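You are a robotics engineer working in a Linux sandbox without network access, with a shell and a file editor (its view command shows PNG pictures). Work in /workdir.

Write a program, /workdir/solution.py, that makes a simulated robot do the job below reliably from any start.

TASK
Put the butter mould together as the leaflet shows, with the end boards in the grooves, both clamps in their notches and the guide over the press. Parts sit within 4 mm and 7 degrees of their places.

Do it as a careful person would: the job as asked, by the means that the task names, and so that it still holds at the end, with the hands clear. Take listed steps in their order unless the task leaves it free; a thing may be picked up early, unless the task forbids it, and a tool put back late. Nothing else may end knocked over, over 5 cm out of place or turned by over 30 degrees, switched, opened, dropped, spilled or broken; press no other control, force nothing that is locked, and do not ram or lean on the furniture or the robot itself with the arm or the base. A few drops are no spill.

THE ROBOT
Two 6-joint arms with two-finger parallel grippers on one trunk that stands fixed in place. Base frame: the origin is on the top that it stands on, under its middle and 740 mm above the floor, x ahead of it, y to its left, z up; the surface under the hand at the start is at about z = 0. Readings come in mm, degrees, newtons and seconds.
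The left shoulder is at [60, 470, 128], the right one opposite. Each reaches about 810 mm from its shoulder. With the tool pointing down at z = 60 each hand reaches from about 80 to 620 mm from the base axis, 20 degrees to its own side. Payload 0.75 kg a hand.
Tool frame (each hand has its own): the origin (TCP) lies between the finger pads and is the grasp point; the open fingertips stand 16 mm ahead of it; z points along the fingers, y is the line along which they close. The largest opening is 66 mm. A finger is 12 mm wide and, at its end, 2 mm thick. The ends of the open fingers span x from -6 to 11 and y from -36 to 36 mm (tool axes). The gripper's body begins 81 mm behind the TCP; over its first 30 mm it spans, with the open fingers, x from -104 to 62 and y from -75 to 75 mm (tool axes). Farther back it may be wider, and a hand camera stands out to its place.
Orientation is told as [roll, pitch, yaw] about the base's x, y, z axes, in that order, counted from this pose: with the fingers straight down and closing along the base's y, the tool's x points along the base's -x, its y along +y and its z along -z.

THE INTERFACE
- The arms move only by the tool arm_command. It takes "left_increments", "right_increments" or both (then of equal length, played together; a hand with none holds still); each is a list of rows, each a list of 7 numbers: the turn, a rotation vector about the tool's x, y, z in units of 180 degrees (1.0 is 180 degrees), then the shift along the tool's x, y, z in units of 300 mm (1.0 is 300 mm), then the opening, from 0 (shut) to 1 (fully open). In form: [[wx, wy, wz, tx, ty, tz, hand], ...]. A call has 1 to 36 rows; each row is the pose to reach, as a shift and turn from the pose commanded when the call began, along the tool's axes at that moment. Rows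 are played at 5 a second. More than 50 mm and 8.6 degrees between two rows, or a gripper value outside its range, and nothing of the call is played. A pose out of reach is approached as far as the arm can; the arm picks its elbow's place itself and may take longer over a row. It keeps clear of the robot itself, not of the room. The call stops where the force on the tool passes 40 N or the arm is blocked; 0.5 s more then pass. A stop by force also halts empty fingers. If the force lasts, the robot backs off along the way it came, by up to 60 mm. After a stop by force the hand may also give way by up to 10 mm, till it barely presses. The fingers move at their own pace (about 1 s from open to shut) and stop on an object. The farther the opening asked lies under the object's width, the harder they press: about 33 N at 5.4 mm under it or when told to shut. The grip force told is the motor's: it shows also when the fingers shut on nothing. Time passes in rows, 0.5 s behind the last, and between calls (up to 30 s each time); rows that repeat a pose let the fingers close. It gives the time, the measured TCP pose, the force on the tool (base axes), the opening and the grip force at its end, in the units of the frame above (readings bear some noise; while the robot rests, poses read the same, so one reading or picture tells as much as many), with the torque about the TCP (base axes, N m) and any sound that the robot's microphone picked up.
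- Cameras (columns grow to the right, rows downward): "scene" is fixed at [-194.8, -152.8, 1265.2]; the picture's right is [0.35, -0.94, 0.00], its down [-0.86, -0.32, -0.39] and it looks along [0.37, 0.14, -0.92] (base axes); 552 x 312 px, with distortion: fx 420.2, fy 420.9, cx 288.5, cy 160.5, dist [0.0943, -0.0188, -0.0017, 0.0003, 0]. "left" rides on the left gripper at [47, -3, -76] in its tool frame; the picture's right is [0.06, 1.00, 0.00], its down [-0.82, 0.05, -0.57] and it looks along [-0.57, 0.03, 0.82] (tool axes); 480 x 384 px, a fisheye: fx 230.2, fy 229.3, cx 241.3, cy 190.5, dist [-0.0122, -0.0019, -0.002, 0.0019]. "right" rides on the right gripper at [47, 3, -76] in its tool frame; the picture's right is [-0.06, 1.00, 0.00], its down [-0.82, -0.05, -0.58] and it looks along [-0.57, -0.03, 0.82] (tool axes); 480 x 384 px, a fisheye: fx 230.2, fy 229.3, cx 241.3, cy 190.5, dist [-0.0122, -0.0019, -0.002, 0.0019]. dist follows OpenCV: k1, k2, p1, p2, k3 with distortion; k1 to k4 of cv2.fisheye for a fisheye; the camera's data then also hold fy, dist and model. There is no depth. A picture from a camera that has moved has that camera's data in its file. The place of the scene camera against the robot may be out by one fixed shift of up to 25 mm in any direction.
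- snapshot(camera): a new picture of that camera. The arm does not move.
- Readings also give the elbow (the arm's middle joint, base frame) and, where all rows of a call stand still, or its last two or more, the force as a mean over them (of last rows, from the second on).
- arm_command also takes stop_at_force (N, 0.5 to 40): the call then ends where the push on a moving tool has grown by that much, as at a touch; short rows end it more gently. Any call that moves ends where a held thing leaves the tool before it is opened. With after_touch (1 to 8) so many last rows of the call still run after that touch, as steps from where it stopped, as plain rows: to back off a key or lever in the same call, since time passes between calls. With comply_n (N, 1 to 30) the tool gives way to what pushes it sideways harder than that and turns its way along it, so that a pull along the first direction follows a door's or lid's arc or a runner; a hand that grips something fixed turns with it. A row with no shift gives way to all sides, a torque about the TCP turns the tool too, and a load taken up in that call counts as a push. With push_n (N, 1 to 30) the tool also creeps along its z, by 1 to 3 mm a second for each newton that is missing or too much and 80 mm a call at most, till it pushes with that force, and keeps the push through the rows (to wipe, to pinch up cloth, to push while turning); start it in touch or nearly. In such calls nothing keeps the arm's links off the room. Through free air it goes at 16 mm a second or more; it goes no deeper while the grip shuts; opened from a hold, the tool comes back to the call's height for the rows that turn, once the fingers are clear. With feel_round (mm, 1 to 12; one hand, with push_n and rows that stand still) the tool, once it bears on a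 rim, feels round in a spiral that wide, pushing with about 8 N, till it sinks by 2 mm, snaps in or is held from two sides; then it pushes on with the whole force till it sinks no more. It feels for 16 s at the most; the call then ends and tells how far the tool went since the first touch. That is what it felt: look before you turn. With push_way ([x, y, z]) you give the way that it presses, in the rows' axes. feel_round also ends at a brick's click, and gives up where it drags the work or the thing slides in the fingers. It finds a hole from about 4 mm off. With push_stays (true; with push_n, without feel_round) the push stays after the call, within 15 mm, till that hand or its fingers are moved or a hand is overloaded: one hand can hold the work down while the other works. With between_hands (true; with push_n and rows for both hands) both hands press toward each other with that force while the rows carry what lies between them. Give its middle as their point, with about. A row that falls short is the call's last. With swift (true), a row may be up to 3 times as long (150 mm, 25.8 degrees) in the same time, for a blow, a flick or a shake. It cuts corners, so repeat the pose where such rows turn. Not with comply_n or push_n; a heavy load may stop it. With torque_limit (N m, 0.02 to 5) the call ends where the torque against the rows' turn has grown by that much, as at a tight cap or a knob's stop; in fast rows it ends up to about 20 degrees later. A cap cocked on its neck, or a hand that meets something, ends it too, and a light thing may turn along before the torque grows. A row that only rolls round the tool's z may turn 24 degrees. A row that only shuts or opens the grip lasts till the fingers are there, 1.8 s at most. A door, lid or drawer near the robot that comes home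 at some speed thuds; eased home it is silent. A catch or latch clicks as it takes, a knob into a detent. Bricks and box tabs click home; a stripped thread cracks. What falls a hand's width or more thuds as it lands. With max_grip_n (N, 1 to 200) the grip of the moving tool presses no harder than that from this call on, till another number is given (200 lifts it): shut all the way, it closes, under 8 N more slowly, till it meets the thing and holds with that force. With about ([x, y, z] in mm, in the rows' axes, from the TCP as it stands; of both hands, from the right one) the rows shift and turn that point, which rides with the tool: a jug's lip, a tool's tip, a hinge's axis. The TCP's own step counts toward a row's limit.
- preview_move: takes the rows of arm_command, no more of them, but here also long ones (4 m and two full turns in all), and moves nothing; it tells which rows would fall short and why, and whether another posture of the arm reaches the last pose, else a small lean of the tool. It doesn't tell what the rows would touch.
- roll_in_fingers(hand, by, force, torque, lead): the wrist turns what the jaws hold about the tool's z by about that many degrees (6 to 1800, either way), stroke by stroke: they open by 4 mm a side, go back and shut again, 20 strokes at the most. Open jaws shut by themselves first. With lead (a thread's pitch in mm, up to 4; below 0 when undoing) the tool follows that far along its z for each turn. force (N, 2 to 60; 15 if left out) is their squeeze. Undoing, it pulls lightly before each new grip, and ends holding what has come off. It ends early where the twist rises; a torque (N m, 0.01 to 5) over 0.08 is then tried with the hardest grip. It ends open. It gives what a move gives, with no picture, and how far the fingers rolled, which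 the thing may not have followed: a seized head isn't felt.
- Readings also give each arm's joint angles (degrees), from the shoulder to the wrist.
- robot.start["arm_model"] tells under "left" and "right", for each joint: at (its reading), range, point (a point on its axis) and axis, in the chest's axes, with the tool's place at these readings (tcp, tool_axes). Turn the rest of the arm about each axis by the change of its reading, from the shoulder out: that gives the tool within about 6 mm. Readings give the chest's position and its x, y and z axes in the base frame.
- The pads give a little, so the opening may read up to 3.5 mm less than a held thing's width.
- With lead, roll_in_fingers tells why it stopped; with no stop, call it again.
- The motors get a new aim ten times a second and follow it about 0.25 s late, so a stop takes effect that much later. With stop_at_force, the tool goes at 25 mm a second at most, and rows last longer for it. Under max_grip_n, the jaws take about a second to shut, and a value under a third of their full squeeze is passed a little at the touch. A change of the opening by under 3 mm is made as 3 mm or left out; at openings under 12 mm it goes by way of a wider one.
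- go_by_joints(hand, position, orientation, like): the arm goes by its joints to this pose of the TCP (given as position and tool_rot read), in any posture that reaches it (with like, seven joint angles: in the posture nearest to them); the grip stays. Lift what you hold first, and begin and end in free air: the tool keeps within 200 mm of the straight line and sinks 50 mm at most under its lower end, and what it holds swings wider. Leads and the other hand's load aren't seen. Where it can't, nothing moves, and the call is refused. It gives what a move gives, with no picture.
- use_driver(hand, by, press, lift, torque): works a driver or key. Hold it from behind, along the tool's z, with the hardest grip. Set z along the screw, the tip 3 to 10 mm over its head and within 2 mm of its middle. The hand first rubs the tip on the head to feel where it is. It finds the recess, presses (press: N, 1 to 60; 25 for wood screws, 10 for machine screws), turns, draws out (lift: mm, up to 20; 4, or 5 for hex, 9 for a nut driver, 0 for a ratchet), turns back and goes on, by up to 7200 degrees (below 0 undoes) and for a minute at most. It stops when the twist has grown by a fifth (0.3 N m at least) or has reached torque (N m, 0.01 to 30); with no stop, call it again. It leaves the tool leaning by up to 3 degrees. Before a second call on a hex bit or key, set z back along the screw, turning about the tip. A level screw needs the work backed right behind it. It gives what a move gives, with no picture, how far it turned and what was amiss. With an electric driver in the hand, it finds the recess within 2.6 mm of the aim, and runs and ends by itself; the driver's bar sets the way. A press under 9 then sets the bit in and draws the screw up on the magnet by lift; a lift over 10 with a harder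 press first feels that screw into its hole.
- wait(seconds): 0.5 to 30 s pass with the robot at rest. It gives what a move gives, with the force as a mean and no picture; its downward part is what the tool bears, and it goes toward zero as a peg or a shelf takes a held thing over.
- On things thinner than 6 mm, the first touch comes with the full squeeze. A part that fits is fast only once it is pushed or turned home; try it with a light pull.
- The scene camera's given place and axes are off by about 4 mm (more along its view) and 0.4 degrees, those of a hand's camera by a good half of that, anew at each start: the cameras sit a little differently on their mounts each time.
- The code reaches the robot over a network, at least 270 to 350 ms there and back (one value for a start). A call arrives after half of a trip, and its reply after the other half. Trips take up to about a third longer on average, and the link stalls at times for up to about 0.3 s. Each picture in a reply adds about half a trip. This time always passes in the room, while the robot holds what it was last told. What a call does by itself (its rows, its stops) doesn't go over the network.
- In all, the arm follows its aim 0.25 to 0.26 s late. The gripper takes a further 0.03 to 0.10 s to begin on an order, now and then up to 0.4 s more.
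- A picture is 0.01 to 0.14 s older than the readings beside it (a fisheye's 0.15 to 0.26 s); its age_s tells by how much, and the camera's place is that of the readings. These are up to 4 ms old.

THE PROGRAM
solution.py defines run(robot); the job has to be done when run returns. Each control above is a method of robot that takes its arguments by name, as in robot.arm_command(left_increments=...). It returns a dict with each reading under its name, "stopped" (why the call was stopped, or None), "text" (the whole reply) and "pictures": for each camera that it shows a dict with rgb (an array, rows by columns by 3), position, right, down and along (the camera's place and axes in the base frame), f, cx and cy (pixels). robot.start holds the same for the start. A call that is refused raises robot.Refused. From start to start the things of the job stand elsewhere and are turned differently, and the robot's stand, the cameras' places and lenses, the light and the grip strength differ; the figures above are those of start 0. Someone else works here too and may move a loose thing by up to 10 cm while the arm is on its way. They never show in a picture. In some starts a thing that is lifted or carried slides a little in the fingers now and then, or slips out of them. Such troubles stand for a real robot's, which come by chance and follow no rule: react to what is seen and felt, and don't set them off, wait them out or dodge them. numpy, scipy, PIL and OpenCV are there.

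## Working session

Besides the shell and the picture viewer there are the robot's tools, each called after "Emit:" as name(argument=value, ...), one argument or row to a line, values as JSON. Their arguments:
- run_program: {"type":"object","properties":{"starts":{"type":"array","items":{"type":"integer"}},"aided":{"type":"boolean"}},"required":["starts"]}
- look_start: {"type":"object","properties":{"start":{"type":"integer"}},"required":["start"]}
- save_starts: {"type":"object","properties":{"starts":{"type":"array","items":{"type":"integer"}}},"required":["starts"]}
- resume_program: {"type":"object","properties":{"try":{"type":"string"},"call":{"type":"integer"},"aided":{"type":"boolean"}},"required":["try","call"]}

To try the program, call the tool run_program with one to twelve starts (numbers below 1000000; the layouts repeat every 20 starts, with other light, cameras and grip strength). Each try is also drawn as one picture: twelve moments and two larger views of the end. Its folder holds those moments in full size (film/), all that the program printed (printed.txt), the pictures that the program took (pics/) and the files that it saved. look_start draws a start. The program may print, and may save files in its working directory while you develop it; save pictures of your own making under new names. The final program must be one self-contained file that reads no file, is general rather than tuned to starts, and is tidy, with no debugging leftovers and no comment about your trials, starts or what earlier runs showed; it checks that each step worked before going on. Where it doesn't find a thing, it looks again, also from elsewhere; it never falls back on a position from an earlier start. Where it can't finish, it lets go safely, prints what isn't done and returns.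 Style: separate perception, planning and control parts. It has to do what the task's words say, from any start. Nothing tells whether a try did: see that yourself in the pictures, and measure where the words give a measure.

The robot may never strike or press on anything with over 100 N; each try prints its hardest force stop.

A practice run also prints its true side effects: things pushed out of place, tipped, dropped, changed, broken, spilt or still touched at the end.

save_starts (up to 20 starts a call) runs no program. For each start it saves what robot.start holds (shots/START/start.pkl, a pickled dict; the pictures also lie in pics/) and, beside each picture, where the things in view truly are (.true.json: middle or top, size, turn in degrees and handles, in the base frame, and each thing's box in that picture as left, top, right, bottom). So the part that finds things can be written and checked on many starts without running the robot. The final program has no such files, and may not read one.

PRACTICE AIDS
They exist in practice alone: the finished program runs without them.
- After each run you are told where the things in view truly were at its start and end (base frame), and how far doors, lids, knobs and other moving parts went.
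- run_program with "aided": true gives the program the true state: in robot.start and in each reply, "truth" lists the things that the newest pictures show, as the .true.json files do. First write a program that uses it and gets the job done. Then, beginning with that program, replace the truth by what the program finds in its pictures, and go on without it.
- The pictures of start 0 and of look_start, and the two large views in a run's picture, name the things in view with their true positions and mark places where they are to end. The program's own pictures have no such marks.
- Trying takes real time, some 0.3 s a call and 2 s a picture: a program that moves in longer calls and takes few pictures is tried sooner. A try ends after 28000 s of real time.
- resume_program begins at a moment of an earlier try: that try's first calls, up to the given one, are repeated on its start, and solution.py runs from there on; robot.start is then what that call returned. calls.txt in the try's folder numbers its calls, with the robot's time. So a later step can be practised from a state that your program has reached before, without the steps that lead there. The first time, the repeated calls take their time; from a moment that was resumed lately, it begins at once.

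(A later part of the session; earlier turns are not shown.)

```bash
cd /workdir/src; cat p5_eyes.py p6_arm.py
```

```text
# ======================================================================================
# Perception: finding the things by their colours and keeping track of them
# ======================================================================================

ON_ITS_SIDE = turn("x", 90)


def resting_poses(kind):
    """The ways a thing may stand or lie on z = 0, each with the turn after which it looks the same."""
    shape = SHAPES[kind]
    poses = [(np.eye(4), 360 if kind == "side" else 180)]
    if kind == "clamp":
        poses.append((shift(0, shape.middle[2], shape.high[1]) @ ON_ITS_SIDE, 360))
    return poses


def colour_evidence(camera, bodies, material):
    """For every pixel: how much likelier it shows this material than what is expected there (-1 to 1)."""
    step = 2 if camera.fisheye else 1
    seen = tones(camera.rgb[::step, ::step])
    pixels = step * np.indices(seen.shape[:2])[::-1].reshape(2, -1).T
    rays, eye = camera.rays(pixels), camera.frame[:3, 3]
    depth, _, expected = cast(bodies, eye, rays)
    spots = (eye + depth[:, None] * rays)[:, :2]
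    usable = camera.usable[::step, ::step].ravel() > 0
    inside = usable & ((spots > WORK_AREA[0]) & (spots < WORK_AREA[1])).all(1)
    if inside.sum() < 200:
        return np.zeros(camera.usable.shape, np.float32)
    palette, flat = PALETTE, seen.reshape(-1, 3)
    errors = (flat - palette[expected])[inside]
    flat = flat - np.median(errors[errors[:, 0] >= np.median(errors[:, 0])], axis=0)

    def misfit(tone):
        allowed = [0.38, 0.03, 0.045] + [0.0, 0.25, 0.25] * np.abs(tone - palette[MATERIALS.index("table")])
        return np.minimum((((flat - tone + [0.2, 0.0, 0.0]) / allowed) ** 2).sum(1), 10.0)

    evidence = np.clip((misfit(palette[expected]) - misfit(palette[MATERIALS.index(material)])) / 5, -1, 1) * usable
    evidence = cv2.GaussianBlur(evidence.reshape(seen.shape[:2]).astype(np.float32), (0, 0), 0.8)
    return cv2.resize(evidence, camera.usable.shape[::-1], interpolation=cv2.INTER_LINEAR)


def likely_places(camera, bodies, kind, area, count=4):
    """The places where most of a thing's colour shows, as (share from -1 to 1, frame), the best first."""
    shape = SHAPES[kind]
    evidence = colour_evidence(camera, bodies, "felt" if kind == "mat" else MATERIALS[shape.material[0]])
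    step = 12.0 if kind == "mat" else 6.0
    spots = np.stack(np.meshgrid(*(np.arange(low, high, step) for low, high in area.T), [0.0]), -1).reshape(-1, 3)
    for mat in (body for body in bodies if body.kind == "mat"):
        spots[:, 2] = MAT_TOP * (np.abs(apply(inverse(mat.frame), spots)[:, :2]) < MAT_HALF).all(1)
    if kind != "mat":
        near = cv2.dilate(evidence, np.ones((9, 9), np.uint8) if not camera.fisheye else np.ones((31, 31), np.uint8))
        spots = spots[camera.sample(camera.project(spots + (0, 0, shape.middle[2] / 2))[None], near)[0] > 0.3]
    if not len(spots):
        return []
    skin = shape.skin[np.random.default_rng(0).permutation(len(shape.skin))[:150 if kind == "mat" else 70]]
    frames, scores = [], []
    for rest, period in resting_poses(kind):
        for yaw in range(-24, 25, 3) if kind == "mat" else range(0, period, 10):
            frames.append(turn("z", yaw) @ rest)
            scores.append(camera.sample(camera.project(spots[:, None] + apply(frames[-1], skin)), evidence).mean(1))
    scores, places = np.array(scores), []
    for flat in np.argsort(-scores, axis=None)[:600]:
        turned, spot = np.unravel_index(flat, scores.shape)
        frame = pose(spots[spot]) @ frames[turned]
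        own = apply(frame, skin)
        if any(np.linalg.norm(own.mean(0) - apply(other, skin).mean(0)) < 20 and abs(lean(frame) - lean(other)) < 45
               and abs(wrap(heading(frame) - heading(other), 360 if lean(frame) > 45 or kind == "side" else 180)) < 25
               for _, other in places):
            continue
        if all(body.shape.gap(apply(inverse(body.frame), own)) > -5 for body in bodies if body.kind != "mat"):
            places.append((float(scores[turned, spot]), frame))
            if len(places) == count:
                break
    return places


def find_lens(camera, told_lens):
    """A hand camera's true pose in the tool's frame, from where the open fingers show in its picture."""
    camera.frame, fingers = told_lens, Body("fingers", np.eye(4))
    for roots in finger_points(FULL_OPENING, FINGER.skin[np.abs(FINGER.skin[:, 2] + 44) < 8]):
        camera.hide(roots, 12)
    fit = Fit(camera, told_lens[:3, 3], [fingers], block_diag(spread(2.2, 0.15), spread(0.02, 0.005)), [fingers])
    return camera.frame if fit.quality("fingers") > 0.5 else told_lens


class Eyes:
    """Takes pictures and keeps the belief in step with them."""

    MATCHED = 0.55                                 # the share of edge points that confirms a place
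    SURE = 0.8                                     # with this share no other place is looked for
    SURPRISE = 2.5                                 # the merit by which a less likely story has to be better
    ENOUGH = 25                                    # so many edge points must show to judge by

    def __init__(self, robot, belief):
        self.robot, self.belief = robot, belief
        self.firm = set()                          # things confirmed by a hand's camera
        self.seated = {}                           # for each filled seat: the part in it
        self.last_told = {}
        self.last = {}

    def group(self, name):
        """The things that move with this one."""
        mould = ["base", *self.seated.values()]
        return mould if name in mould else [name]

    def picture(self, name, opening=None):
        camera = Camera(name, self.robot.snapshot(camera=name)["pictures"][name])
        if name in SIDES:
            self.prepare(camera, opening)
        self.belief.aim(camera)
        return camera

    def prepare(self, camera, opening):
        """Leave out the hand's own fingers, and allow for the way it has come since its last picture."""
        mount = self.belief.mounts[camera.name]
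        camera.frame, camera.jaws = mount.lens, (mount.lens, opening)
        for corners, _ in FINGER_PIECES:
            lines = np.linspace(corners[:, None], corners[None], 7).reshape(-1, 3)
            for points in finger_points(opening, lines):
                camera.hide(points, 4)
        mm, degrees = distance(self.last_told.get(camera.name, camera.told), camera.told)
        self.belief.fade(camera.name, 0.93 * math.exp(-mm / 150 - degrees / 60))
        self.last_told[camera.name] = camera.told

    def find_mat(self, camera):
        """Find the mat, with the boards in its racks, in a picture of the scene."""
        belief, saved = self.belief, self.belief.save()
        for _, frame in likely_places(camera, [], "mat", np.array([(180.0, -160.0), (470.0, 160.0)]), 3):
            belief.put("mat", frame, spread(0.1, 0.02))
            for kind, racks in (("side", SIDE_RACKS), ("end", END_RACKS)):
                for number, rack in enumerate(racks, 1):
                    belief.put(f"{kind} {number}", frame @ rack, spread((1.0, 0.4, 0.2), (0.2, 0.05, 0.3)))
            belief.loosen(list(belief.bodies), spread((16.0, 16.0, 0.1), (0.02, 0.02, 2.0)))
            if belief.observe(camera, list(belief.bodies)).quality("mat") > 0.4:
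                self.firm = set(belief.bodies)
                return True
            belief.restore(saved)
        return False

    def find(self, camera, name, around=None, radius=130.0):
        """Search a picture for a thing, everywhere or round a point. If it isn't found nothing changes."""
        belief, saved, best, kind = self.belief, self.belief.save(), (0.0, None), kind_of(name)
        group = self.group(name)
        riders = {part: inverse(belief[name].frame) @ belief[part].frame for part in group[1:]}
        area = WORK_AREA if around is None else np.clip(around[:2] + [[-radius], [radius]], *WORK_AREA)
        belief.aim(camera)
        for share, frame in likely_places(camera, belief.others(*group), kind, area):
            if share < 0.12:
                break
            belief.put(name, frame, spread(0.2, 0.1))
            for part, place in riders.items():
                belief.attach(part, frame @ place, name, spread(0.5, 0.3))
            belief.loosen(group, self.doubt_at_rest(name, 5.0, 5.0))
            fit = belief.observe(camera, group)
            merit = fit.quality(*group) ** 2 * (share + 0.3)
            if fit.quality(*group) > self.MATCHED and sum(fit.shown.values()) >= self.ENOUGH and merit > best[0]:
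                best = (merit, belief.save())
            belief.restore(saved)
        if best[1] is None:
            return False
        belief.restore(best[1])
        belief.loosen(group, self.doubt_at_rest(name, 2.0, 2.0))
        self.firm -= set(group)
        return True

    def doubt_at_rest(self, name, mm, degrees):
        """A thing on a level surface can only slide and turn; across the mat's edge it may also lean."""
        body = self.belief[name]
        beyond = (np.abs(apply(inverse(self.belief["mat"].frame) @ body.frame, body.shape.corners)[:, :2]) - MAT_HALF).max(1)
        if beyond.min() < 8 and beyond.max() > -8 and len(self.group(name)) == 1:
            return spread((mm, mm, 0.5 * mm), (0.5 * degrees, 0.5 * degrees, degrees))
        return spread((mm, mm, 0.06 * mm), (0.03 * degrees, 0.03 * degrees, degrees))

    def track(self, camera, wanted=None):
        """Update the belief from a hand's picture, above all about a wanted thing and about what is held.

        Returns, for each thing that should show well in it, whether it is where it is believed to be.
        """
        belief = self.belief
        belief.aim(camera)
        held = belief.held.get(camera.name, [None])[0]
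        for body in belief.others("mat"):
            belief.loosen([body.name], spread(0.1, 0.06))
        shown = {body.name: Outline(camera, body, belief.others(), 60).count for body in belief.others(held)}
        names = [name for name in shown if shown[name] >= 6]
        target = [name for name in self.group(wanted) if name in names]
        verdict = self._anchor(camera, [name for name in names if name in self.firm and name not in target])
        if held:
            tool = camera.frame @ inverse(belief.mounts[camera.name].lens)
            roll = 2.0 if kind_of(held) in ("press", "guide") else 0.1
            verdict.update(self._follow(camera, [held], [spread((0.3, 0.05, 0.3), (roll / 4, 0.3, 0.05), tool),
                                                         spread((4.0, 0.2, 5.0), (roll, 4.0, roll), tool)]))
        if target:
            moves = [self.doubt_at_rest(self.group(wanted)[0], mm, 0.7 * mm) for mm in (0.3, 3.0, 10.0)]
            verdict.update(self._follow(camera, target, moves))
        for name in names:
            if name not in self.firm and name not in target and shown[name] >= 40:
                verdict.update(self._follow(camera, [name], [self.doubt_at_rest(name, 1.5, 1.5)]))
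        belief.aim(camera)
        return verdict

    def _judge(self, fit, names):
        return {name: fit.quality(name) > self.MATCHED for name in names if fit.shown[name] >= self.ENOUGH}

    def _anchor(self, camera, names):
        """Fix the camera by the things that are known well, leaving out those that don't match."""
        belief, saved = self.belief, self.belief.save()
        if not names:
            return {}
        fit = belief.observe(camera, names)
        verdict = self._judge(fit, names)
        if all(verdict.values()):
            return verdict
        best = (0.0, saved)
        good = [name for name in names if verdict.get(name, True)]
        for subset, widened in ((good, False), (names, True), (["mat"], True)):
            belief.restore(saved)
            if widened:
                belief.unsettle(camera.name, spread(6.0, 2.5))
            if subset and set(subset) <= set(names):
                fit = belief.observe(camera, subset)
                if fit.quality(*subset) > self.MATCHED and fit.merit - self.SURPRISE * widened > best[0]:
                    best = (fit.merit - self.SURPRISE * widened, belief.save())
                    verdict.update(self._judge(fit, subset))
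        belief.restore(best[1])
        return verdict

    def _follow(self, camera, names, moves):
        """Fit things that may have moved together, under each allowance for that, and keep the best fit."""
        belief, saved, fits = self.belief, self.belief.save(), []
        for rank, move in enumerate(moves):
            if rank < 2 or max(fit.quality(*names) for _, fit, _ in fits) < self.SURE:
                belief.loosen(self.group(names[0]), move)
                fit = belief.observe(camera, names)
                fits.append((fit.merit - self.SURPRISE * rank, fit, belief.save()))
                belief.restore(saved)
        _, fit, fitted = max(fits, key=lambda each: each[0])
        self.last[names[0]] = " ".join("%.0f:%.2f" % (m, f.quality(*names)) for m, f, _ in fits)
        if sum(fit.shown.values()) < self.ENOUGH:
            return {}
        if fit.quality(*names) < self.MATCHED:
            return {name: False for name in names}
        belief.restore(fitted)
        if sum(fit.shown.values()) > 2 * self.ENOUGH:
            self.firm.update(names)
        return {names[0]: True, **self._judge(fit, names)}

    # ---- what the hands do to the things

    def grab(self, side, name, tool, hold):
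        """The fingers have shut on a thing, drawing it to their middle."""
        belief = self.belief
        grip = inverse(tool) @ belief[name].frame
        belief.held[side] = (name, inverse(belief.mounts[side].lens) @ shift(y=-(grip @ hold)[1, 3]) @ grip)
        roll = 1.5 if kind_of(name) in ("press", "guide") else 0.4
        belief.put(name, belief[name].frame, spread((1.0, 0.8, 1.0), (roll, 1.0, 0.8), tool))

    def release(self, side, tool):
        """The fingers have let go of their thing, which stays about where it was."""
        belief = self.belief
        name, grip = belief.held.pop(side)
        belief.put(name, tool @ belief.mounts[side].lens @ grip, spread(2.0, 2.0))
        self.firm.discard(name)

    def lose(self, side):
        """A thing has slipped out of the fingers and may be anywhere."""
        name, _ = self.belief.held.pop(side)
        self.firm.discard(name)
        del self.belief.bodies[name]

    def seat(self, name, seat, frame):
        """A part has gone into its seat, and from now on moves with the mould."""
        self.belief.attach(name, frame, "base", spread((0.6, 0.6, 0.25), (0.4, 0.15, 0.4), frame))
        self.seated[seat] = name
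        self.firm.add(name)

    def disturb(self):
        """Allow that a touch has shifted the mould, and the parts within their play."""
        mould = self.group("base")
        self.belief.loosen(mould, spread((1.0, 1.0, 0.2), (0.15, 0.15, 0.6)))
        for part in mould[1:]:
            self.belief.loosen([part], spread((0.3, 0.3, 0.05), 0.12))
# ======================================================================================
# Control: moving a soft arm
# ======================================================================================

class Trouble(Exception):
    """A step didn't work out; what is said tells why."""


def read_pose(reply, side):
    rotation = Rotation.from_euler("xyz", reply[side + "_tool_rot"], degrees=True).as_matrix()
    return pose(reply[side + "_position"], rotation) @ DOWN


class Arm:
    """Moves one arm to true poses.

    A joint stops short of its command by its friction, so the command leads in the way the joint is
    going. What is still missing after a move through free air is added to the next commands.
    """

    FRICTION = np.array([0.18, 0.75, 0.2, 0.1, 0.15, 0.18])
    SMALLEST = np.array([0.07, 0.3, 0.12, 0.12, 0.12, 0.12])

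    def __init__(self, robot, side, mount):
        self.robot, self.side, self.mount = robot, side, mount
        self.opening, self.lead, self.sag = FULL_OPENING, np.zeros(6), np.zeros(6)
        self._read(robot.start)
        self.command = tool_pose(side, self.joints)

    @property
    def tool(self):
        return self.mount.tool(self.joints)

    def _read(self, reply):
        self.joints = joint_angles(self.side, read_pose(reply, self.side))
        self.width = reply[self.side + "_grip_width"]

    def _play(self, poses):
        """Command the poses, one a row. If the robot ends the call early, its command is where it stands."""
        for first in range(0, len(poses), 36):
            steps = [inverse(self.command) @ each for each in poses[first:first + 36]]
            rows = [[*Rotation.from_matrix(step[:3, :3]).as_rotvec() / np.pi, *step[:3, 3] / 300,
                     self.opening / FULL_OPENING] for step in steps]
            try:
                reply = self.robot.arm_command(**{self.side + "_increments": np.array(rows).tolist()})
            except self.robot.Refused as refusal:
                raise Trouble(f"the {self.side} arm refused to move: {refusal}") from refusal
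            self._read(reply)
            self.command = poses[first:first + 36][-1]
            if reply["stopped"] or "out of reach" in reply["text"]:
                self.command, self.lead = tool_pose(self.side, self.joints - self.sag), np.zeros(6)
                raise Trouble(f"the {self.side} arm was stopped: {reply['stopped'] or 'out of reach'}")

    def follow(self, path, touching=False):
        """Pass through joint positions, a row for each."""
        poses, previous = [], self.joints
        moving = np.abs(np.array(path) - self.joints).max(0) > self.SMALLEST
        for joints in path:
            change = np.where(moving, joints - previous, 0.0)
            self.lead = np.clip(self.lead + change / 0.08, -1.0, 1.0)
            if touching:
                self.lead[1] = 1.0
            last, goal = poses[-1] if poses else self.command, tool_pose(self.side, joints + self.lead * self.FRICTION - self.sag)
            mm, degrees = distance(last, goal)
            poses += between(last, goal, int(max(mm / 48, degrees / 8.3)) + 1)
            previous = joints
        far = np.abs(path[-1] - self.joints).max() > 3.0
        self._play(poses + poses[-1:])
        if not touching:
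            self.sag = np.clip(self.sag + (0.8 if far else 0.5) * (self.joints - path[-1]), -3.0, 3.0)

    def line(self, start, goal, step):
        """Joint positions along a straight way between two tool poses."""
        mm, degrees = distance(start, goal)
        return [self.mount.joints(each) for each in between(start, goal, int(max(mm / step, 5 * degrees / step)) + 1)]

    def move(self, goal, step=8.0, touching=False):
        """Go straight to a tool pose, at so many mm a row."""
        path = self.line(self.tool, goal, step)
        if min(map(slack, path)) < min(-4.0, slack(self.joints) - 0.5):
            raise Trouble(f"the {self.side} arm can't reach there")
        self.follow(path, touching)

    def drag(self, goal):
        """Go to a tool pose against friction, aiming beyond it by what the arm stays behind."""
        aim = goal
        for _ in range(3):
            self.move(aim, 5.0, touching=True)
            behind = twist_between(self.tool, goal) * (1, 1, 0, 0, 0, 1)
            if np.linalg.norm(behind * (1, 1, 1, 90, 90, 90)) < 3.0:
                break
            aim = nudged(aim, 0.8 * np.clip(behind, -np.array([15, 15, 0, 0, 0, 0.08]), (15, 15, 0, 0, 0, 0.08)))

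    def wiggle(self, tool, axes, size):
        """Go to and fro about a tool pose, along and across the level axes of a frame."""
        ways = [(1, 0), (1, 0), (0, 0), (-1, 0), (-1, 0), (0, 0), (0, 1), (0, 1), (0, 0), (0, -1), (0, -1), (0, 0)]
        self.follow([self.mount.joints(pose(size * axes[:3, :2] @ way) @ tool) for way in ways], touching=True)

    def raised(self, tool, height):
        """The tool pose that much higher, drawn in toward the shoulder as far as the arm needs."""
        inward = unit((shoulder(self.side) - tool[:3, 3]) * (1, 1, 0))
        for way in range(0, 200, 4):
            higher = pose(way * inward + (0, 0, height)) @ tool
            joints = self.mount.joints(higher)
            if joints[2] > 26 and joints[4] < 121:
                break
        return higher

    def travel(self, goal, cruise, step=40.0):
        """Go to a tool pose by way of a height: up, across by the joints, and down."""
        ends = []
        for tool in (self.tool, goal):
            rise = max(cruise - tool[2, 3], 0.0)
            ends.append([self.mount.joints(self.raised(tool, rise * k / 6) if k and rise else tool) for k in range(7)])
        corners = np.array([self.joints] + ends[0][1:] + ends[1][::-1])
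        speeds = np.array([9.0, 9.0, 9.0, 6.0, 6.0, 5.2])
        length = np.concatenate([[0.0], np.cumsum(np.linalg.norm(np.diff(corners, axis=0) * speeds, axis=1) + 1e-6)])
        count = int(length[-1] / step) + 3
        pace = np.minimum(np.minimum(np.arange(count) + 1.0, count - np.arange(count)), 3.0)
        way = np.cumsum(pace) / pace.sum() * length[-1]
        self.follow(list(np.array([np.interp(way, length, column) for column in corners.T]).T))

    def relax(self):
        """Stop pressing on whatever the tool touches."""
        self.lead = np.zeros(6)
        goal = tool_pose(self.side, self.joints - self.sag)
        self._play(between(self.command, goal, int(distance(self.command, goal)[0] / 10) + 1))

    def set_opening(self, opening):
        """Open or shut the fingers, and wait till they are there."""
        rows = 2 + int(abs(opening - self.width) / 13)
        self.opening = opening
        self._play([self.command] * rows)
```

```bash
cd /workdir/src; cat p7_plan.py
```

```text
# ======================================================================================
# Planning: where the parts belong, how to take them, and where the base should stand
# ======================================================================================

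@dataclass(frozen=True)
class Handling:
    """How a kind of part is pinched and put in."""

    width: float                                   # between the fingers
    tips: float                                    # height of the fingertips in the part's frame
    angles: tuple                                  # turns about z of the closing line, from the y axis
    gates: tuple                                   # heights over its seat for which it is lined up anew
    play: tuple                                    # how exactly it has to arrive, along and across
    offsets: tuple = (0.0,)                        # places of the pinch along the part


HANDLING = {"side": Handling(14.0, 52.0, (0, 180), (9.0,), (1.0, 0.8)),
            "end": Handling(10.0, 45.0, (0, 180), (65.0, 45.0), (0.8, 0.7), (0.0, -7.0, 7.0, -13.0, 13.0)),
            "clamp": Handling(14.0, 27.0, (0, 180), (28.0, 8.0), (1.2, 0.7)),
            "press": Handling(28.0, 76.0, tuple(range(0, 360, 15)), (65.0,), (0.8, 0.8)),
            "guide": Handling(48.0, 15.0, tuple(a + b for a in (0, 180) for b in range(-45, 46, 15)), (35.0, 12.0), (1.0, 1.0))}

SEATS = {"side -y": shift(0, -SLOT_Y, SLOT_FLOOR), "side +y": shift(0, SLOT_Y, SLOT_FLOOR) @ turn("z", 180),
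         "end -x": shift(-GROOVE_X, 0, BASE_TOP) @ turn("z", 90), "end +x": shift(GROOVE_X, 0, BASE_TOP) @ turn("z", 90),
         "clamp -x": shift(-NOTCH_X, 0, SLOT_FLOOR + NOTCH_FLOOR - CLAMP_LEG) @ turn("z", 90),
         "clamp +x": shift(NOTCH_X, 0, SLOT_FLOOR + NOTCH_FLOOR - CLAMP_LEG) @ turn("z", 90),
         "press": shift(0, 0, BASE_TOP), "guide": shift(0, 0, SLOT_FLOOR + SIDE_TOP - GUIDE_LEG) @ turn("z", 90)}
HOVER, LIFT = 18.0, 32.0                           # heights for looking before putting in, and after taking
RELEASE = 11.0                                     # by so much the fingers open to let go


def half_turns(kind):
    """The turns that leave a part looking the same."""
    return [np.eye(4)] if kind == "side" else [np.eye(4), turn("z", 180)]


def seat_error(belief, name, seat):
    """(mm, degrees) between a part and a seat of the base."""
    body = belief[name]
    middle, place = pose(body.shape.middle), belief["base"].frame @ SEATS[seat]
    return min((distance(body.frame @ middle, place @ half @ middle) for half in half_turns(body.kind)),
               key=lambda error: error[1])


def seat_frame(belief, seat, seated):
    """Where a part belongs, going by where the parts that take it truly stand."""
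    base, frame = belief["base"].frame, SEATS[seat]
    if kind_of(seat) == "side":
        return base @ shift(y=0.2 * np.sign(frame[1, 3])) @ frame

    def top(other, x=0.0):
        body = belief[seated[other]]
        return apply(inverse(base) @ body.frame, (x, 0, body.shape.high[2]))

    near, far = top("side -y", frame[0, 3]), top("side +y", -frame[0, 3])
    middle, yaw = (near + far) / 2, math.degrees(math.atan2(near[0] - far[0], far[1] - near[1]))
    if seat == "press":
        middle[0], yaw = (top("end -x")[0] + top("end +x")[0]) / 2, yaw / 2
    if seat == "guide":
        middle, yaw = (middle * (0, 1, 0) + top("press") * (2, 1, 0)) / 2, 0.0
    return base @ shift(middle[0], middle[1], frame[2, 3]) @ turn("z", yaw) @ pose(rotation=frame[:3, :3])


def pinch(tips, angle, tilt):
    """The tool's pose with its fingertips at a point, turned about z and tilted about the closing line."""
    return pose(tips) @ turn("z", angle) @ turn("y", tilt) @ DOWN @ shift(z=-FINGERTIP)


def clearance(belief, points, *ignored):
    """The least distance of points from the things, the table, the robot's pole and the leaflet."""
    gaps = [body.shape.gap(apply(inverse(body.frame), points)) for body in belief.others(*ignored)]
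    ahead = apply(inverse(belief["mat"].frame), points)[:, 0]
    return min(gaps + [points[:, 2].min(), np.hypot(points[:, 0], points[:, 1]).min() - 50,
                       (175 + 0.6 * points[:, 2] - ahead).min()])


def rack_clearance(belief, points):
    return RACKS.gap(apply(inverse(belief["mat"].frame), points * (1, 1, 0) + (0, 0, MAT_TOP + 6)))


def hand_clearance(belief, tool, opening, *ignored):
    """The room round the fingers; the palm has to keep farther off."""
    fingers = clearance(belief, apply(tool, np.vstack(finger_points(opening))), *ignored)
    return min(fingers, clearance(belief, apply(tool, PALM.skin)) - 8.0)


def strain(arm, tools):
    """What it costs an arm to take these poses; infinite if it can't."""
    joints = [arm.mount.joints(tool) for tool in tools]
    least = min(map(slack, joints))
    return np.inf if least < 4.0 else 40.0 / (least - 2.0) + 0.01 * max(abs(q[5]) for q in joints)


@dataclass(frozen=True)
class Grasp:
    arm: Arm
    hold: np.ndarray                               # the tool's pose in the part's frame
    width: float
    opening: float


def fitting_opening(belief, name, hold, width):
    """The widest opening with which the fingers can come down round a part; None if there is none."""
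    tool, openings = belief[name].frame @ hold, [min(width + room, FULL_OPENING) for room in (40, 24, 16, 11)]
    gaps = [min(hand_clearance(belief, shift(z=up) @ tool, opening, name) for up in (0, 14, 28)) for opening in openings]
    best = int(np.argmax(np.minimum(gaps, 5.0)))
    return openings[best] if gaps[best] > 0.4 else None


def holds(kind):
    """The pinches of a standing part, each with what it costs."""
    handling = HANDLING[kind]
    for angle, tilt, offset in itertools.product(handling.angles, range(-42, 43, 6), handling.offsets):
        hold = pinch((offset, 0, handling.tips + 4 * abs(math.sin(math.radians(tilt)))), angle, tilt)
        cost = (tilt / 12) ** 2 + abs(wrap(angle, 180)) / 45 + abs(offset) / 12
        if kind == "end":                          # its lean shows only if the camera sees its narrow face
            cost += max(0.0, SHAPES[kind].high[0] + 20 - abs(apply(hold, LENS)[0])) / 4
        yield hold, cost


def plan_grasp(belief, arms, name, goals):
    """The easiest way to take a standing part and put it at one of the goals, each (label, frame).

    Returns the grasp, the goal's label and the half turn to put the part in with; None if there is no way.
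    """
    body, handling, options = belief[name], HANDLING[kind_of(name)], []
    for arm, (hold, cost) in itertools.product(arms, holds(body.kind)):
        cost += strain(arm, [shift(z=up) @ body.frame @ hold for up in (0, LIFT + 15)]) / 2
        if cost < np.inf:
            for (label, frame), half in itertools.product(goals, half_turns(body.kind)):
                putting = strain(arm, [frame @ shift(z=up) @ half @ hold for up in (0, handling.gates[0] + HOVER)])
                options.append((cost + putting, arm, hold, label, half, frame @ half @ hold))
    for cost, arm, hold, label, half, tool in sorted(options, key=lambda option: option[0])[:150]:
        if cost < np.inf and hand_clearance(belief, tool, handling.width + RELEASE, name) > 1.0:
            opening = fitting_opening(belief, name, hold, handling.width)
            if opening:
                return Grasp(arm, hold, handling.width, opening), label, half
    return None


def free_place(belief, arm, name, hold, keep_clear=()):
    """The nearest roomy place on the mat where an arm can stand what it holds; None if there is none."""
    body, mat = belief[name], belief["mat"].frame
    taken = [Body("base", frame) for frame in (belief["base"].frame, *keep_clear)]
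    raised = body.shape.skin * (1, 1, 0) + (0, 0, 8)
    places = [mat @ shift(x, y, MAT_TOP) @ turn("z", yaw) for x in range(-130, 131, 20) for y in range(-250, 251, 20)
              for yaw in range(0, 360, 30)]
    places.sort(key=lambda frame: np.dot(distance(body.frame, frame), (1.0, 0.6)))
    for margin in (30.0, 20.0, 10.0):
        for frame in places:
            if (np.abs(apply(inverse(mat) @ frame, body.shape.corners)[:, :2]) > MAT_HALF - 5).any():
                continue
            points = apply(frame, raised)
            if (min(other.shape.gap(apply(inverse(other.frame), points), 60.0) for other in taken) >= 1.5 * margin
                    and min(clearance(belief, points + (0, 0, 12), name, "mat"), rack_clearance(belief, points)) >= margin
                    and strain(arm, [shift(z=up) @ frame @ hold for up in (0, 50)]) < 6.0
                    and hand_clearance(belief, frame @ hold, HANDLING[body.kind].width + 24, name, "mat") >= margin / 2):
                return frame
    return None


def plan_handover(belief, arms, name):
    """How to stand up a clamp that lies on its side: one hand lifts it by the bar and offers it to the other.

    Returns the first hand's grasp, the frame in which the clamp is offered and the second hand's grasp.
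    """
    body, bar, options = belief[name], (CLAMP_LEG + SHAPES["clamp"].high[2]) / 2, []
    flip = turn("z", 0 if body.frame[2, 1] > 0 else 180)
    for giver, taker in itertools.permutations(arms):
        offers = [shift(x, 0, 215) @ turn("z", yaw + (180 if giver.side == "right" else 0)) @ turn("x", 45)
                  for x in (280, 340) for yaw in (0, -25, 25)]
        for along, angle, tilt in itertools.product((-27, 27), (0, 180), (0, -12, 12, -24, 24)):
            hold = shift(along, -4.0 + abs(tilt) / 12, bar) @ turn("x", -90) @ pinch((0, 0, 0), angle, tilt)
            lifting = strain(giver, [shift(z=up) @ body.frame @ flip @ hold for up in (0, LIFT + 15)])
            for offer, other_angle in itertools.product(offers if lifting < np.inf else (), (0, 180)):
                other = pinch((-along, 0, CLAMP_LEG + 4), other_angle, 0)
                cost = strain(giver, [offer @ hold]) + strain(taker, [offer @ shift(z=up) @ other for up in (0, 50)])
                options.append((lifting + cost + (tilt / 12) ** 2, giver, hold, offer, taker, other))
    for cost, giver, hold, offer, taker, other in sorted(options, key=lambda option: option[0])[:200]:
        opening = fitting_opening(belief, name, flip @ hold, 18.0) if cost < np.inf else None
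        if opening:
            return Grasp(giver, flip @ hold, 18.0, opening), offer @ flip, Grasp(taker, flip @ other, 14.0, 46.0)
    return None


def workable(belief, arms, base, seats, tilts):
    """Whether the base would stand firm there, with every seat in reach of the arm on its parts' side."""
    loads = apply(inverse(belief["mat"].frame) @ base, [(x, y, 0) for x in (-68, 68) for y in (-44, 44)])
    if (np.abs(loads[:, :2]) > MAT_HALF).any():
        return False
    for seat in seats:
        handling = HANDLING[kind_of(seat)]
        hover = base @ SEATS[seat] @ shift(z=handling.gates[0] + HOVER)
        arm = arms["left" if kind_of(seat) in ("side", "press") else "right"]
        angles = (0,) if len(handling.angles) == 2 else (0, -45, 45)
        if not any(arm.mount.joints(hover @ pinch((0, 0, handling.tips), angle, tilt))[2] > 31
                   for angle in angles for tilt in tilts):
            return False
    return True


def plan_base_move(belief, arms, ignored=()):
    """The nearest workable place that the base can be slid to by its rim: (grasp, frame), or None."""
    start = belief["base"].frame
    level = shift(start[0, 3], start[1, 3], MAT_TOP) @ turn("z", heading(start))
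    moves = itertools.product(range(-144, 145, 12), range(-144, 145, 12), range(-90, 91, 10))
    moves = sorted(moves, key=lambda move: math.hypot(move[0], move[1], 1.2 * move[2]))
    skin = SHAPES["base"].skin
    skin = skin[(np.abs(skin[:, :2]) > (104, 64)).any(1) & (skin[:, 2] > 8)]

    def room(frame):
        points = apply(frame, skin)
        return min(clearance(belief, points, "base", "mat", *ignored), rack_clearance(belief, points))

    for tilts, margin in (((0, -10, 10), 14.0), ((0, -20, 20), 6.0), ((0, -20, 20, -32, 32), 3.0)):
        for x, y, yaw in moves:
            goal = shift(x, y) @ level @ turn("z", yaw)
            if not (workable(belief, arms, shift(x=-6) @ goal, (), tilts) and workable(belief, arms, goal, SEATS, tilts)):
                continue
            if room(goal) < margin or min(map(room, between(level, goal, 8))) < min(4.0, room(level) - 0.5):
                continue
            grasp = rim_grasp(belief, arms, [start] + between(level, goal, 3), ignored)
            if grasp:
                return grasp, goal
    return None


def rim_grasp(belief, arms, frames, ignored):
    """The easiest pinch of the base's rim, one finger in a slot, that can follow it through the frames."""
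    options = []
    for arm, y, x, angle, tilt in itertools.product(arms.values(), (-59, 59), (0, -30, 30), (0, 180), (0, -12, 12)):
        hold = pinch((x, y, SLOT_FLOOR + 2.0 + abs(tilt) / 12), angle, tilt)
        tools = [frame @ hold for frame in frames]
        rolls = [arm.mount.joints(tool)[5] for tool in tools]
        if np.ptp(rolls) < 150:
            cost = strain(arm, tools + [shift(z=50) @ tools[0], shift(z=50) @ tools[-1]])
            options.append((cost + (tilt / 8) ** 2 + abs(x) / 20 + tools[0][0, 3] / 60, arm, hold, tools))
    for cost, arm, hold, tools in sorted(options, key=lambda option: option[0]):
        if cost < np.inf and all(hand_clearance(belief, tool, 30.0, "base", "mat", *ignored) > 6.0 for tool in tools):
            return Grasp(arm, hold, 18.0, 30.0)
    return None


def plan_clearing(belief, arms):
    """A loose part that keeps the base from a workable place, with the frames that the base would pass."""
    loose = [name for name in belief.bodies if kind_of(name) in ("clamp", "press", "guide")]
    plan = plan_base_move(belief, arms, loose)
    if plan is None or not loose:
        return None
    way = between(belief["base"].frame, plan[1], 4)
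    return min(loose, key=lambda name: min(SHAPES["base"].gap(apply(inverse(frame) @ belief[name].frame,
                                                                     belief[name].shape.skin)) for frame in way)), way


def viewpoint(arms, spot, range_, swing=0.0):
    """An arm and a tool pose from which the hand's camera looks at a spot; None if there is none."""
    options = []
    for arm, tilt, yaw in itertools.product(arms, range(0, -41, -10), (0, -30, 30)):
        away = spot - shoulder(arm.side)
        tool = pinch((0, 0, 0), math.degrees(math.atan2(away[1], away[0])) + swing + yaw, tilt)
        tool = pose(spot - apply(tool, LENS + range_ * np.array([-0.2, 0.0, 1.0]))) @ tool
        if tool[2, 3] > 140:
            options.append((strain(arm, [tool]) + (tilt / 20) ** 2 + abs(yaw) / 30 + np.linalg.norm(away) / 100, arm, tool))
    cost, arm, tool = min(options, key=lambda option: option[0], default=(np.inf, None, None))
    return (arm, tool) if cost < np.inf else None
```

```bash
cd /workdir/src; cat p8_hands.py p9_job.py
```

```text
# ======================================================================================
# Control: handling the things, with a look at every step
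# ======================================================================================

class Hands:
    """Both arms, guided by their cameras."""

    def __init__(self, robot):
        mounts = {}
        for side in SIDES:
            camera = Camera(side, robot.start["pictures"][side])
            told_lens = inverse(read_pose(robot.start, side)) @ camera.told
            mounts[side] = HandMount(side, told_lens, find_lens(camera, told_lens))
        self.belief = Belief({"scene": FixedMount(), **mounts})
        self.eyes = Eyes(robot, self.belief)
        self.arms = {side: Arm(robot, side, mounts[side]) for side in SIDES}
        self.camera = None                         # the newest picture of a hand

    def held_by(self, arm):
        return self.belief.held.get(arm.side, [None])[0]

    def carried(self, arm):
        """The pose of what an arm holds, in its tool's frame."""
        return arm.mount.lens @ self.belief.held[arm.side][1]

    # ---- getting about

    def go(self, arm, goal):
        """Take an arm to a tool pose, with the other arm out of the way."""
        for other in self.arms.values():
            if other is not arm:
                self.park(other)
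        self.cross(arm, goal)

    def cross(self, arm, goal):
        """Take an arm to a tool pose, passing over everything."""
        name, below = self.held_by(arm), FINGERTIP + 4
        if name:
            points = apply(self.carried(arm), self.belief[name].shape.corners)
            below = max(-(points @ tool[2, :3]).min() for tool in (arm.tool, goal))
        others = self.belief.others(*map(self.held_by, self.arms.values()))
        tops = [apply(body.frame, body.shape.corners)[:, 2].max() for body in others]
        near = np.linalg.norm((goal - arm.tool)[:2, 3]) < 20 and distance(arm.tool, goal)[1] < 12
        arm.travel(goal, 0.0 if near else min(max(tops + [115.0]), 140.0) + below + 22, 30.0 if name else 42.0)

    def park(self, arm):
        goal = pose(shoulder(arm.side) + (260, 20 * SIDES[arm.side], 110)) @ DOWN
        if distance(arm.tool, goal)[0] > 60:
            self.cross(arm, goal)

    # ---- looking

    def look(self, arm, wanted=None):
        """Take a picture with a hand; tells for each thing in view whether it is where it is believed."""
        self.camera = self.eyes.picture(arm.side, arm.width)
        arm.joints = arm.mount.joints_of(self.camera.told)
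        return self.eyes.track(self.camera, wanted)

    def inspect(self, spot, range_, wanted=None, swing=0.0, arms=None):
        """Look at a spot with an empty hand; None if no hand gets there."""
        view = viewpoint([arm for arm in arms or self.arms.values() if not self.held_by(arm)], spot, range_, swing)
        if view is None:
            return None
        arm, tool = view
        arm.opening = FULL_OPENING
        self.go(arm, tool)
        return self.look(arm, wanted)

    def overview(self):
        """A picture of the scene camera, with the arms out of its way."""
        for arm in self.arms.values():
            self.park(arm)
        return self.eyes.picture("scene")

    def find_again(self, name):
        """Search for a thing: in the newest picture, from the scene camera, then from all round."""
        belief, eyes = self.belief, self.eyes
        last = belief[name].middle if name in belief.bodies else None
        if last is not None and self.camera is not None and eyes.find(self.camera, name, last, 150.0):
            return
        if eyes.find(self.overview(), name):
            return
        spots = [apply(belief["mat"].frame, (x, y, 0)) for y in (0, -270, 270) for x in (-90, 90)]
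        for spot in ([] if last is None else [last]) + spots:
            if self.inspect(spot, 290.0) is not None and eyes.find(self.camera, name):
                return
        raise Trouble(f"the {name} can't be found")

    # ---- taking

    def approach(self, name, plan):
        """Bring a hand over a thing and see it there. plan() gives the grasp first, with whatever else."""
        for _ in range(5):
            planned = plan()
            if planned is None:
                raise Trouble(f"there is no way to take the {name}")
            grasp, believed = planned[0], self.belief[name].frame
            grasp.arm.opening = FULL_OPENING
            self.go(grasp.arm, self.above(name, grasp, 34.0))
            if not self.look(grasp.arm, name).get(name):
                self.find_again(name)
            elif max(distance(believed, self.belief[name].frame)) < 12.0:
                return planned
        raise Trouble(f"the {name} can't be seen well enough")

    def above(self, name, grasp, gap=None):
        """The tool's pose for a grasp, or with the fingertips a gap over the thing."""
        body = self.belief[name]
        tool = body.frame @ grasp.hold
        if gap is None:
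            return tool
        top = apply(body.frame, body.shape.corners)[:, 2].max()
        return grasp.arm.raised(tool, top + gap - apply(tool, (0, 0, FINGERTIP))[2])

    def take(self, name, grasp):
        """From over a thing: come down round it and shut the fingers on it."""
        arm, believed = grasp.arm, self.belief[name].frame
        arm.opening = grasp.opening
        arm.move(self.above(name, grasp, 12.0))
        if not self.look(arm, name).get(name) or max(distance(believed, self.belief[name].frame)) > 12.0:
            raise Trouble(f"the {name} is no longer under the hand")
        if np.linalg.norm((self.above(name, grasp) - arm.tool)[:2, 3]) > 2.0:
            arm.move(self.above(name, grasp, 8.0))
        self.grip(name, grasp)

    def grip(self, name, grasp):
        """Move the open fingers round a thing and shut them."""
        arm, goal = grasp.arm, self.above(name, grasp)
        for _ in range(4):
            arm.move(goal, 6.0)
            miss = np.abs((inverse(goal) @ arm.tool)[:3, 3])
            if (miss < (2.5, 1.2, 1.5)).all() and distance(goal, arm.tool)[1] < 0.8:
                break
        if miss.max() > 5.0:
            raise Trouble(f"the fingers don't get round the {name}")
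        tool = arm.tool
        arm.set_opening(0.0)
        if not -5.0 < arm.width - grasp.width < 2.5:
            raise Trouble(f"the fingers have shut to {arm.width:.0f} mm, not on the {name}")
        self.eyes.grab(arm.side, name, tool, grasp.hold)

    def lift(self, name, grasp):
        """Take a thing and see it hang in the fingers."""
        self.take(name, grasp)
        grasp.arm.move(grasp.arm.raised(grasp.arm.tool, LIFT), 6.0)
        self.check_hold(grasp.arm)

    def check_hold(self, arm, wanted=None):
        """Look how a thing hangs in the fingers, and where a wanted thing is."""
        name = self.held_by(arm)
        if arm.width < HANDLING[kind_of(name)].width - 6.0:
            raise Trouble(f"the {name} has slipped out")
        return self.look(arm, wanted)

    # ---- letting go

    def let_go(self, arm, room=RELEASE):
        """Open the fingers a little and draw them up off whatever is between them."""
        arm.relax()
        if self.held_by(arm):
            self.eyes.release(arm.side, arm.tool)
        arm.set_opening(min(max(arm.width + room, arm.opening), FULL_OPENING))
        arm.move(arm.raised(arm.tool, 42.0), 7.0)
        arm.opening = FULL_OPENING

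    def put_down(self, arm, keep_clear=()):
        """Stand what an arm holds on a free place of the mat."""
        name = self.held_by(arm)
        self.belief[name].frame = arm.tool @ self.carried(arm)
        frame = free_place(self.belief, arm, name, inverse(self.carried(arm)), keep_clear)
        if frame is None:
            raise Trouble(f"there is no free place for the {name}")
        self.go(arm, arm.raised(frame @ inverse(self.carried(arm)), LIFT + 10))
        for height in (HOVER, 7.0):
            self.check_hold(arm)
            arm.move(shift(z=height) @ frame @ inverse(self.carried(arm)), 4.0)
        arm.move(shift(z=-3.0) @ frame @ inverse(self.carried(arm)), 2.0, touching=True)
        self.let_go(arm)
        self.look(arm, name)

    def slide_base(self, grasp, goal):
        """From over the base: pinch its rim and slide it to a place on the mat."""
        arm = grasp.arm
        self.take("base", grasp)
        arm.drag(shift(z=1.0) @ goal @ inverse(self.carried(arm)))
        self.let_go(arm, 9.0)
        frame = self.belief["base"].frame
        self.belief.put("base", shift(*frame[:2, 3], MAT_TOP - 0.5) @ turn("z", heading(frame)), spread((3, 3, 0.7), (0.5, 0.5, 3)))

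    def hand_over(self, name, giving, offer, taking):
        """Offer a held thing in a frame and take it with the other hand."""
        giver, taker = giving.arm, taking.arm
        self.go(giver, offer @ inverse(self.carried(giver)))
        self.check_hold(giver)
        taker.opening = taking.opening
        self.cross(taker, self.belief[name].frame @ taking.hold @ shift(z=-70.0))
        self.look(taker)
        taker.move(self.belief[name].frame @ taking.hold @ shift(z=-30.0))
        self.check_hold(giver)
        self.look(taker)
        self.grip(name, taking)
        del self.belief.held[giver.side]
        giver.set_opening(giver.width + 2 * RELEASE)
        giver.move(giver.tool @ shift(z=-60.0))
        giver.opening = FULL_OPENING
        self.park(giver)
        self.belief.loosen([name], spread(2.0, 2.0))
        self.check_hold(taker)


class Insertion:
    """Lowers a held part into its seat, gate by gate; heights count from the seat."""

    def __init__(self, hands, arm, place):
        self.hands, self.arm, self.place = hands, arm, place    # place() gives the seat's frame
        self.name = hands.held_by(arm)
        self.handling, shape = HANDLING[kind_of(self.name)], hands.belief[self.name].shape
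        self.feet = np.array([(x, y, 0) for x in (shape.low[0], shape.high[0]) for y in (shape.low[1], shape.high[1])])

    def tool(self, height):
        return self.place() @ shift(z=height) @ inverse(self.hands.carried(self.arm))

    def offsets(self):
        """How far the part's lower corners are from where they belong."""
        return apply(inverse(self.place()) @ self.arm.tool @ self.hands.carried(self.arm), self.feet) - self.feet

    def lined_up(self, factor=1.0):
        return (np.abs(self.offsets()[:, :2]).max(0) < factor * np.array(self.handling.play)).all()

    def look(self):
        """Whether the mould shows where it is believed to be."""
        verdict = self.hands.check_hold(self.arm, "base")
        return np.mean([verdict[name] for name in self.hands.eyes.group("base") if name in verdict] or [1.0]) > 0.3

    def run(self):
        arm, top = self.arm, self.handling.gates[0] + HOVER
        for _ in range(3):
            self.hands.go(arm, arm.raised(self.tool(top), 8.0))
            if self.look() and np.abs(self.offsets()[:, :2]).max() < 20:
                break
            if not self.look():
                self.hands.find_again("base")
        else:
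            raise Trouble("the mould can't be seen well enough")
        for _ in range(5):
            if all(self.pass_gate(gate) for gate in self.handling.gates) and self.push_home():
                return
            arm.move(shift(z=max(top - self.offsets()[:, 2].min(), 0.0)) @ arm.tool, 5.0)
            self.hands.eyes.disturb()
            self.look()
        raise Trouble(f"the {self.name} doesn't go in")

    def line_up(self, gate):
        """Hover exactly over a gate, coming down a little with every correction."""
        arm = self.arm
        if self.offsets()[:, 2].mean() > gate + 14.0:
            arm.move(self.tool(gate + 11.0), 4.0)
        for _ in range(4):
            self.look()
            height = min(self.offsets()[:, 2].mean(), gate + 10.0)
            if height < gate + 9.0 and self.lined_up(1.4):
                return
            for _ in range(5):
                height = max(height - 1.5, gate + 5.0)
                arm.move(self.tool(height), 3.0)
                if self.lined_up():
                    break

    def pass_gate(self, gate):
        """Lower the part some way past a gate, wiggling it where it catches."""
        self.line_up(gate)
        inside = max(gate - 7.0, 2.5)
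        press = self.tool(inside - 3.5)
        self.arm.move(press, 2.0, touching=True)
        for size in (1.5, 2.5, 3.5, 4.5):
            if self.offsets()[:, 2].mean() < inside:
                return True
            self.arm.wiggle(press, self.place(), size)
            self.hands.eyes.disturb()
        return self.offsets()[:, 2].mean() < inside

    def push_home(self):
        """Press the part into its seat and see that it is down at both ends."""
        for push in (3.0, 7.0, 12.0):
            self.arm.move(self.tool(-push), 4.0, touching=True)
            self.hands.eyes.disturb()
            self.look()
            if self.offsets()[:, 2].max() < 3.0:
                return True
            self.arm.wiggle(self.tool(-push), self.place(), 2.0)
        return False


# ======================================================================================
# Planning: the job, step by step
# ======================================================================================

class Job:
    SETBACKS = 8                                   # after so many the program gives up

    def __init__(self, robot):
        self.hands = Hands(robot)
        self.belief, self.eyes, self.arms = self.hands.belief, self.hands.eyes, self.hands.arms

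    def missing(self):
        return [seat for seat in SEATS if seat not in self.eyes.seated]

    def run(self):
        for _ in range(self.SETBACKS):
            try:
                self.free_hands()
                self.assemble()
                break
            except Trouble as trouble:
                print("Setback:", trouble)
        try:
            self.free_hands()
            for arm in self.arms.values():
                self.hands.park(arm)
        except Trouble as trouble:
            print("The hands can't be cleared:", trouble)
        print("Not in place: " + ", ".join(self.missing()) if self.missing() else "The mould is put together.")

    def assemble(self):
        if "mat" not in self.belief.bodies:
            self.survey()
        if not self.eyes.seated:
            self.settle_base()
        while self.missing():
            self.fit_part(kind_of(self.missing()[0]))

    def free_hands(self):
        """After a setback: stand down what is still held, and lift the open fingers clear."""
        for arm in self.arms.values():
            name = self.hands.held_by(arm)
            if name and name != "base":
                arm.set_opening(0.0)
                if arm.width < HANDLING[kind_of(name)].width - 6.0:
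                    self.eyes.lose(arm.side)
                else:
                    self.hands.put_down(arm)
            if arm.opening < FULL_OPENING or self.hands.held_by(arm):
                self.hands.let_go(arm)

    def survey(self):
        """Find the mat and whatever else the scene camera shows."""
        camera = self.hands.overview()
        if not self.eyes.find_mat(camera):
            raise Trouble("the mat can't be found")
        for name in NAMES:
            if name not in self.belief.bodies:
                self.eyes.find(camera, name)

    def locate(self, name):
        if name not in self.belief.bodies:
            self.hands.find_again(name)

    def settle_base(self):
        """See with both hands that the base stands firmly on the mat and in reach; if not, slide it there."""
        belief, hands = self.belief, self.hands
        self.locate("base")
        for side in ("right", "left", None, None, None, None, None):
            arms = [self.arms[side]] if side else None
            seen = hands.inspect(belief["base"].middle + (30, 0, 0), 270.0, "base", arms=arms)
            if seen is not None and not seen.get("base"):
                hands.find_again("base")
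            elif side != "right":
                if workable(belief, self.arms, belief["base"].frame, SEATS, (0, -18, 18)):
                    return
                self.move_base()
        raise Trouble("the base can't be brought to a good place")

    def move_base(self):
        """Slide the base to a workable place, or first take a part out of its way."""
        if plan_base_move(self.belief, self.arms):
            self.hands.slide_base(*self.hands.approach("base", lambda: plan_base_move(self.belief, self.arms)))
            return
        clearing = plan_clearing(self.belief, self.arms)
        if clearing is None:
            raise Trouble("there is no room to move the base")
        self.set_aside(*clearing)

    def set_aside(self, name, keep_clear=()):
        """Stand a part on a free place of the mat."""
        belief, hands = self.belief, self.hands
        if lean(belief[name].frame) > 45:
            giving, offer, taking = hands.approach(name, lambda: plan_handover(belief, self.arms.values(), name))
            hands.lift(name, giving)
            hands.hand_over(name, giving, offer, taking)
        else:
            taking, _, _ = hands.approach(name, lambda: plan_grasp(belief, self.arms.values(), name, [(None, belief[name].frame)]))
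            hands.lift(name, taking)
        hands.put_down(taking.arm, keep_clear)

    def fit_part(self, kind):
        """Take a part of this kind and put it into a free seat."""
        belief, hands, seated = self.belief, self.hands, self.eyes.seated
        names = [name for name in NAMES if kind_of(name) == kind and name not in seated.values()]
        for name in names:
            self.locate(name)
        seats = [seat for seat in self.missing() if kind_of(seat) == kind]

        def plan(part):
            goals = [(seat, seat_frame(belief, seat, seated)) for seat in seats]
            return plan_grasp(belief, self.arms.values(), part, goals) if lean(belief[part].frame) < 45 else None

        name = next((name for name in names if plan(name)), None)
        if name is None:
            self.set_aside(names[0])
            return
        grasp, seat, half = hands.approach(name, lambda: plan(name))
        hands.lift(name, grasp)

        def place():
            return seat_frame(belief, seat, seated) @ half

        Insertion(hands, grasp.arm, place).run()
        hands.let_go(grasp.arm)
        self.eyes.seat(name, seat, place())
        grasp.arm.move(grasp.arm.raised(grasp.arm.tool, 15.0))
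        hands.look(grasp.arm, "base")
        print(f"{name}: %.1f mm and %.1f degrees from its seat" % seat_error(belief, name, seat))


def run(robot):
    Job(robot).run()
```

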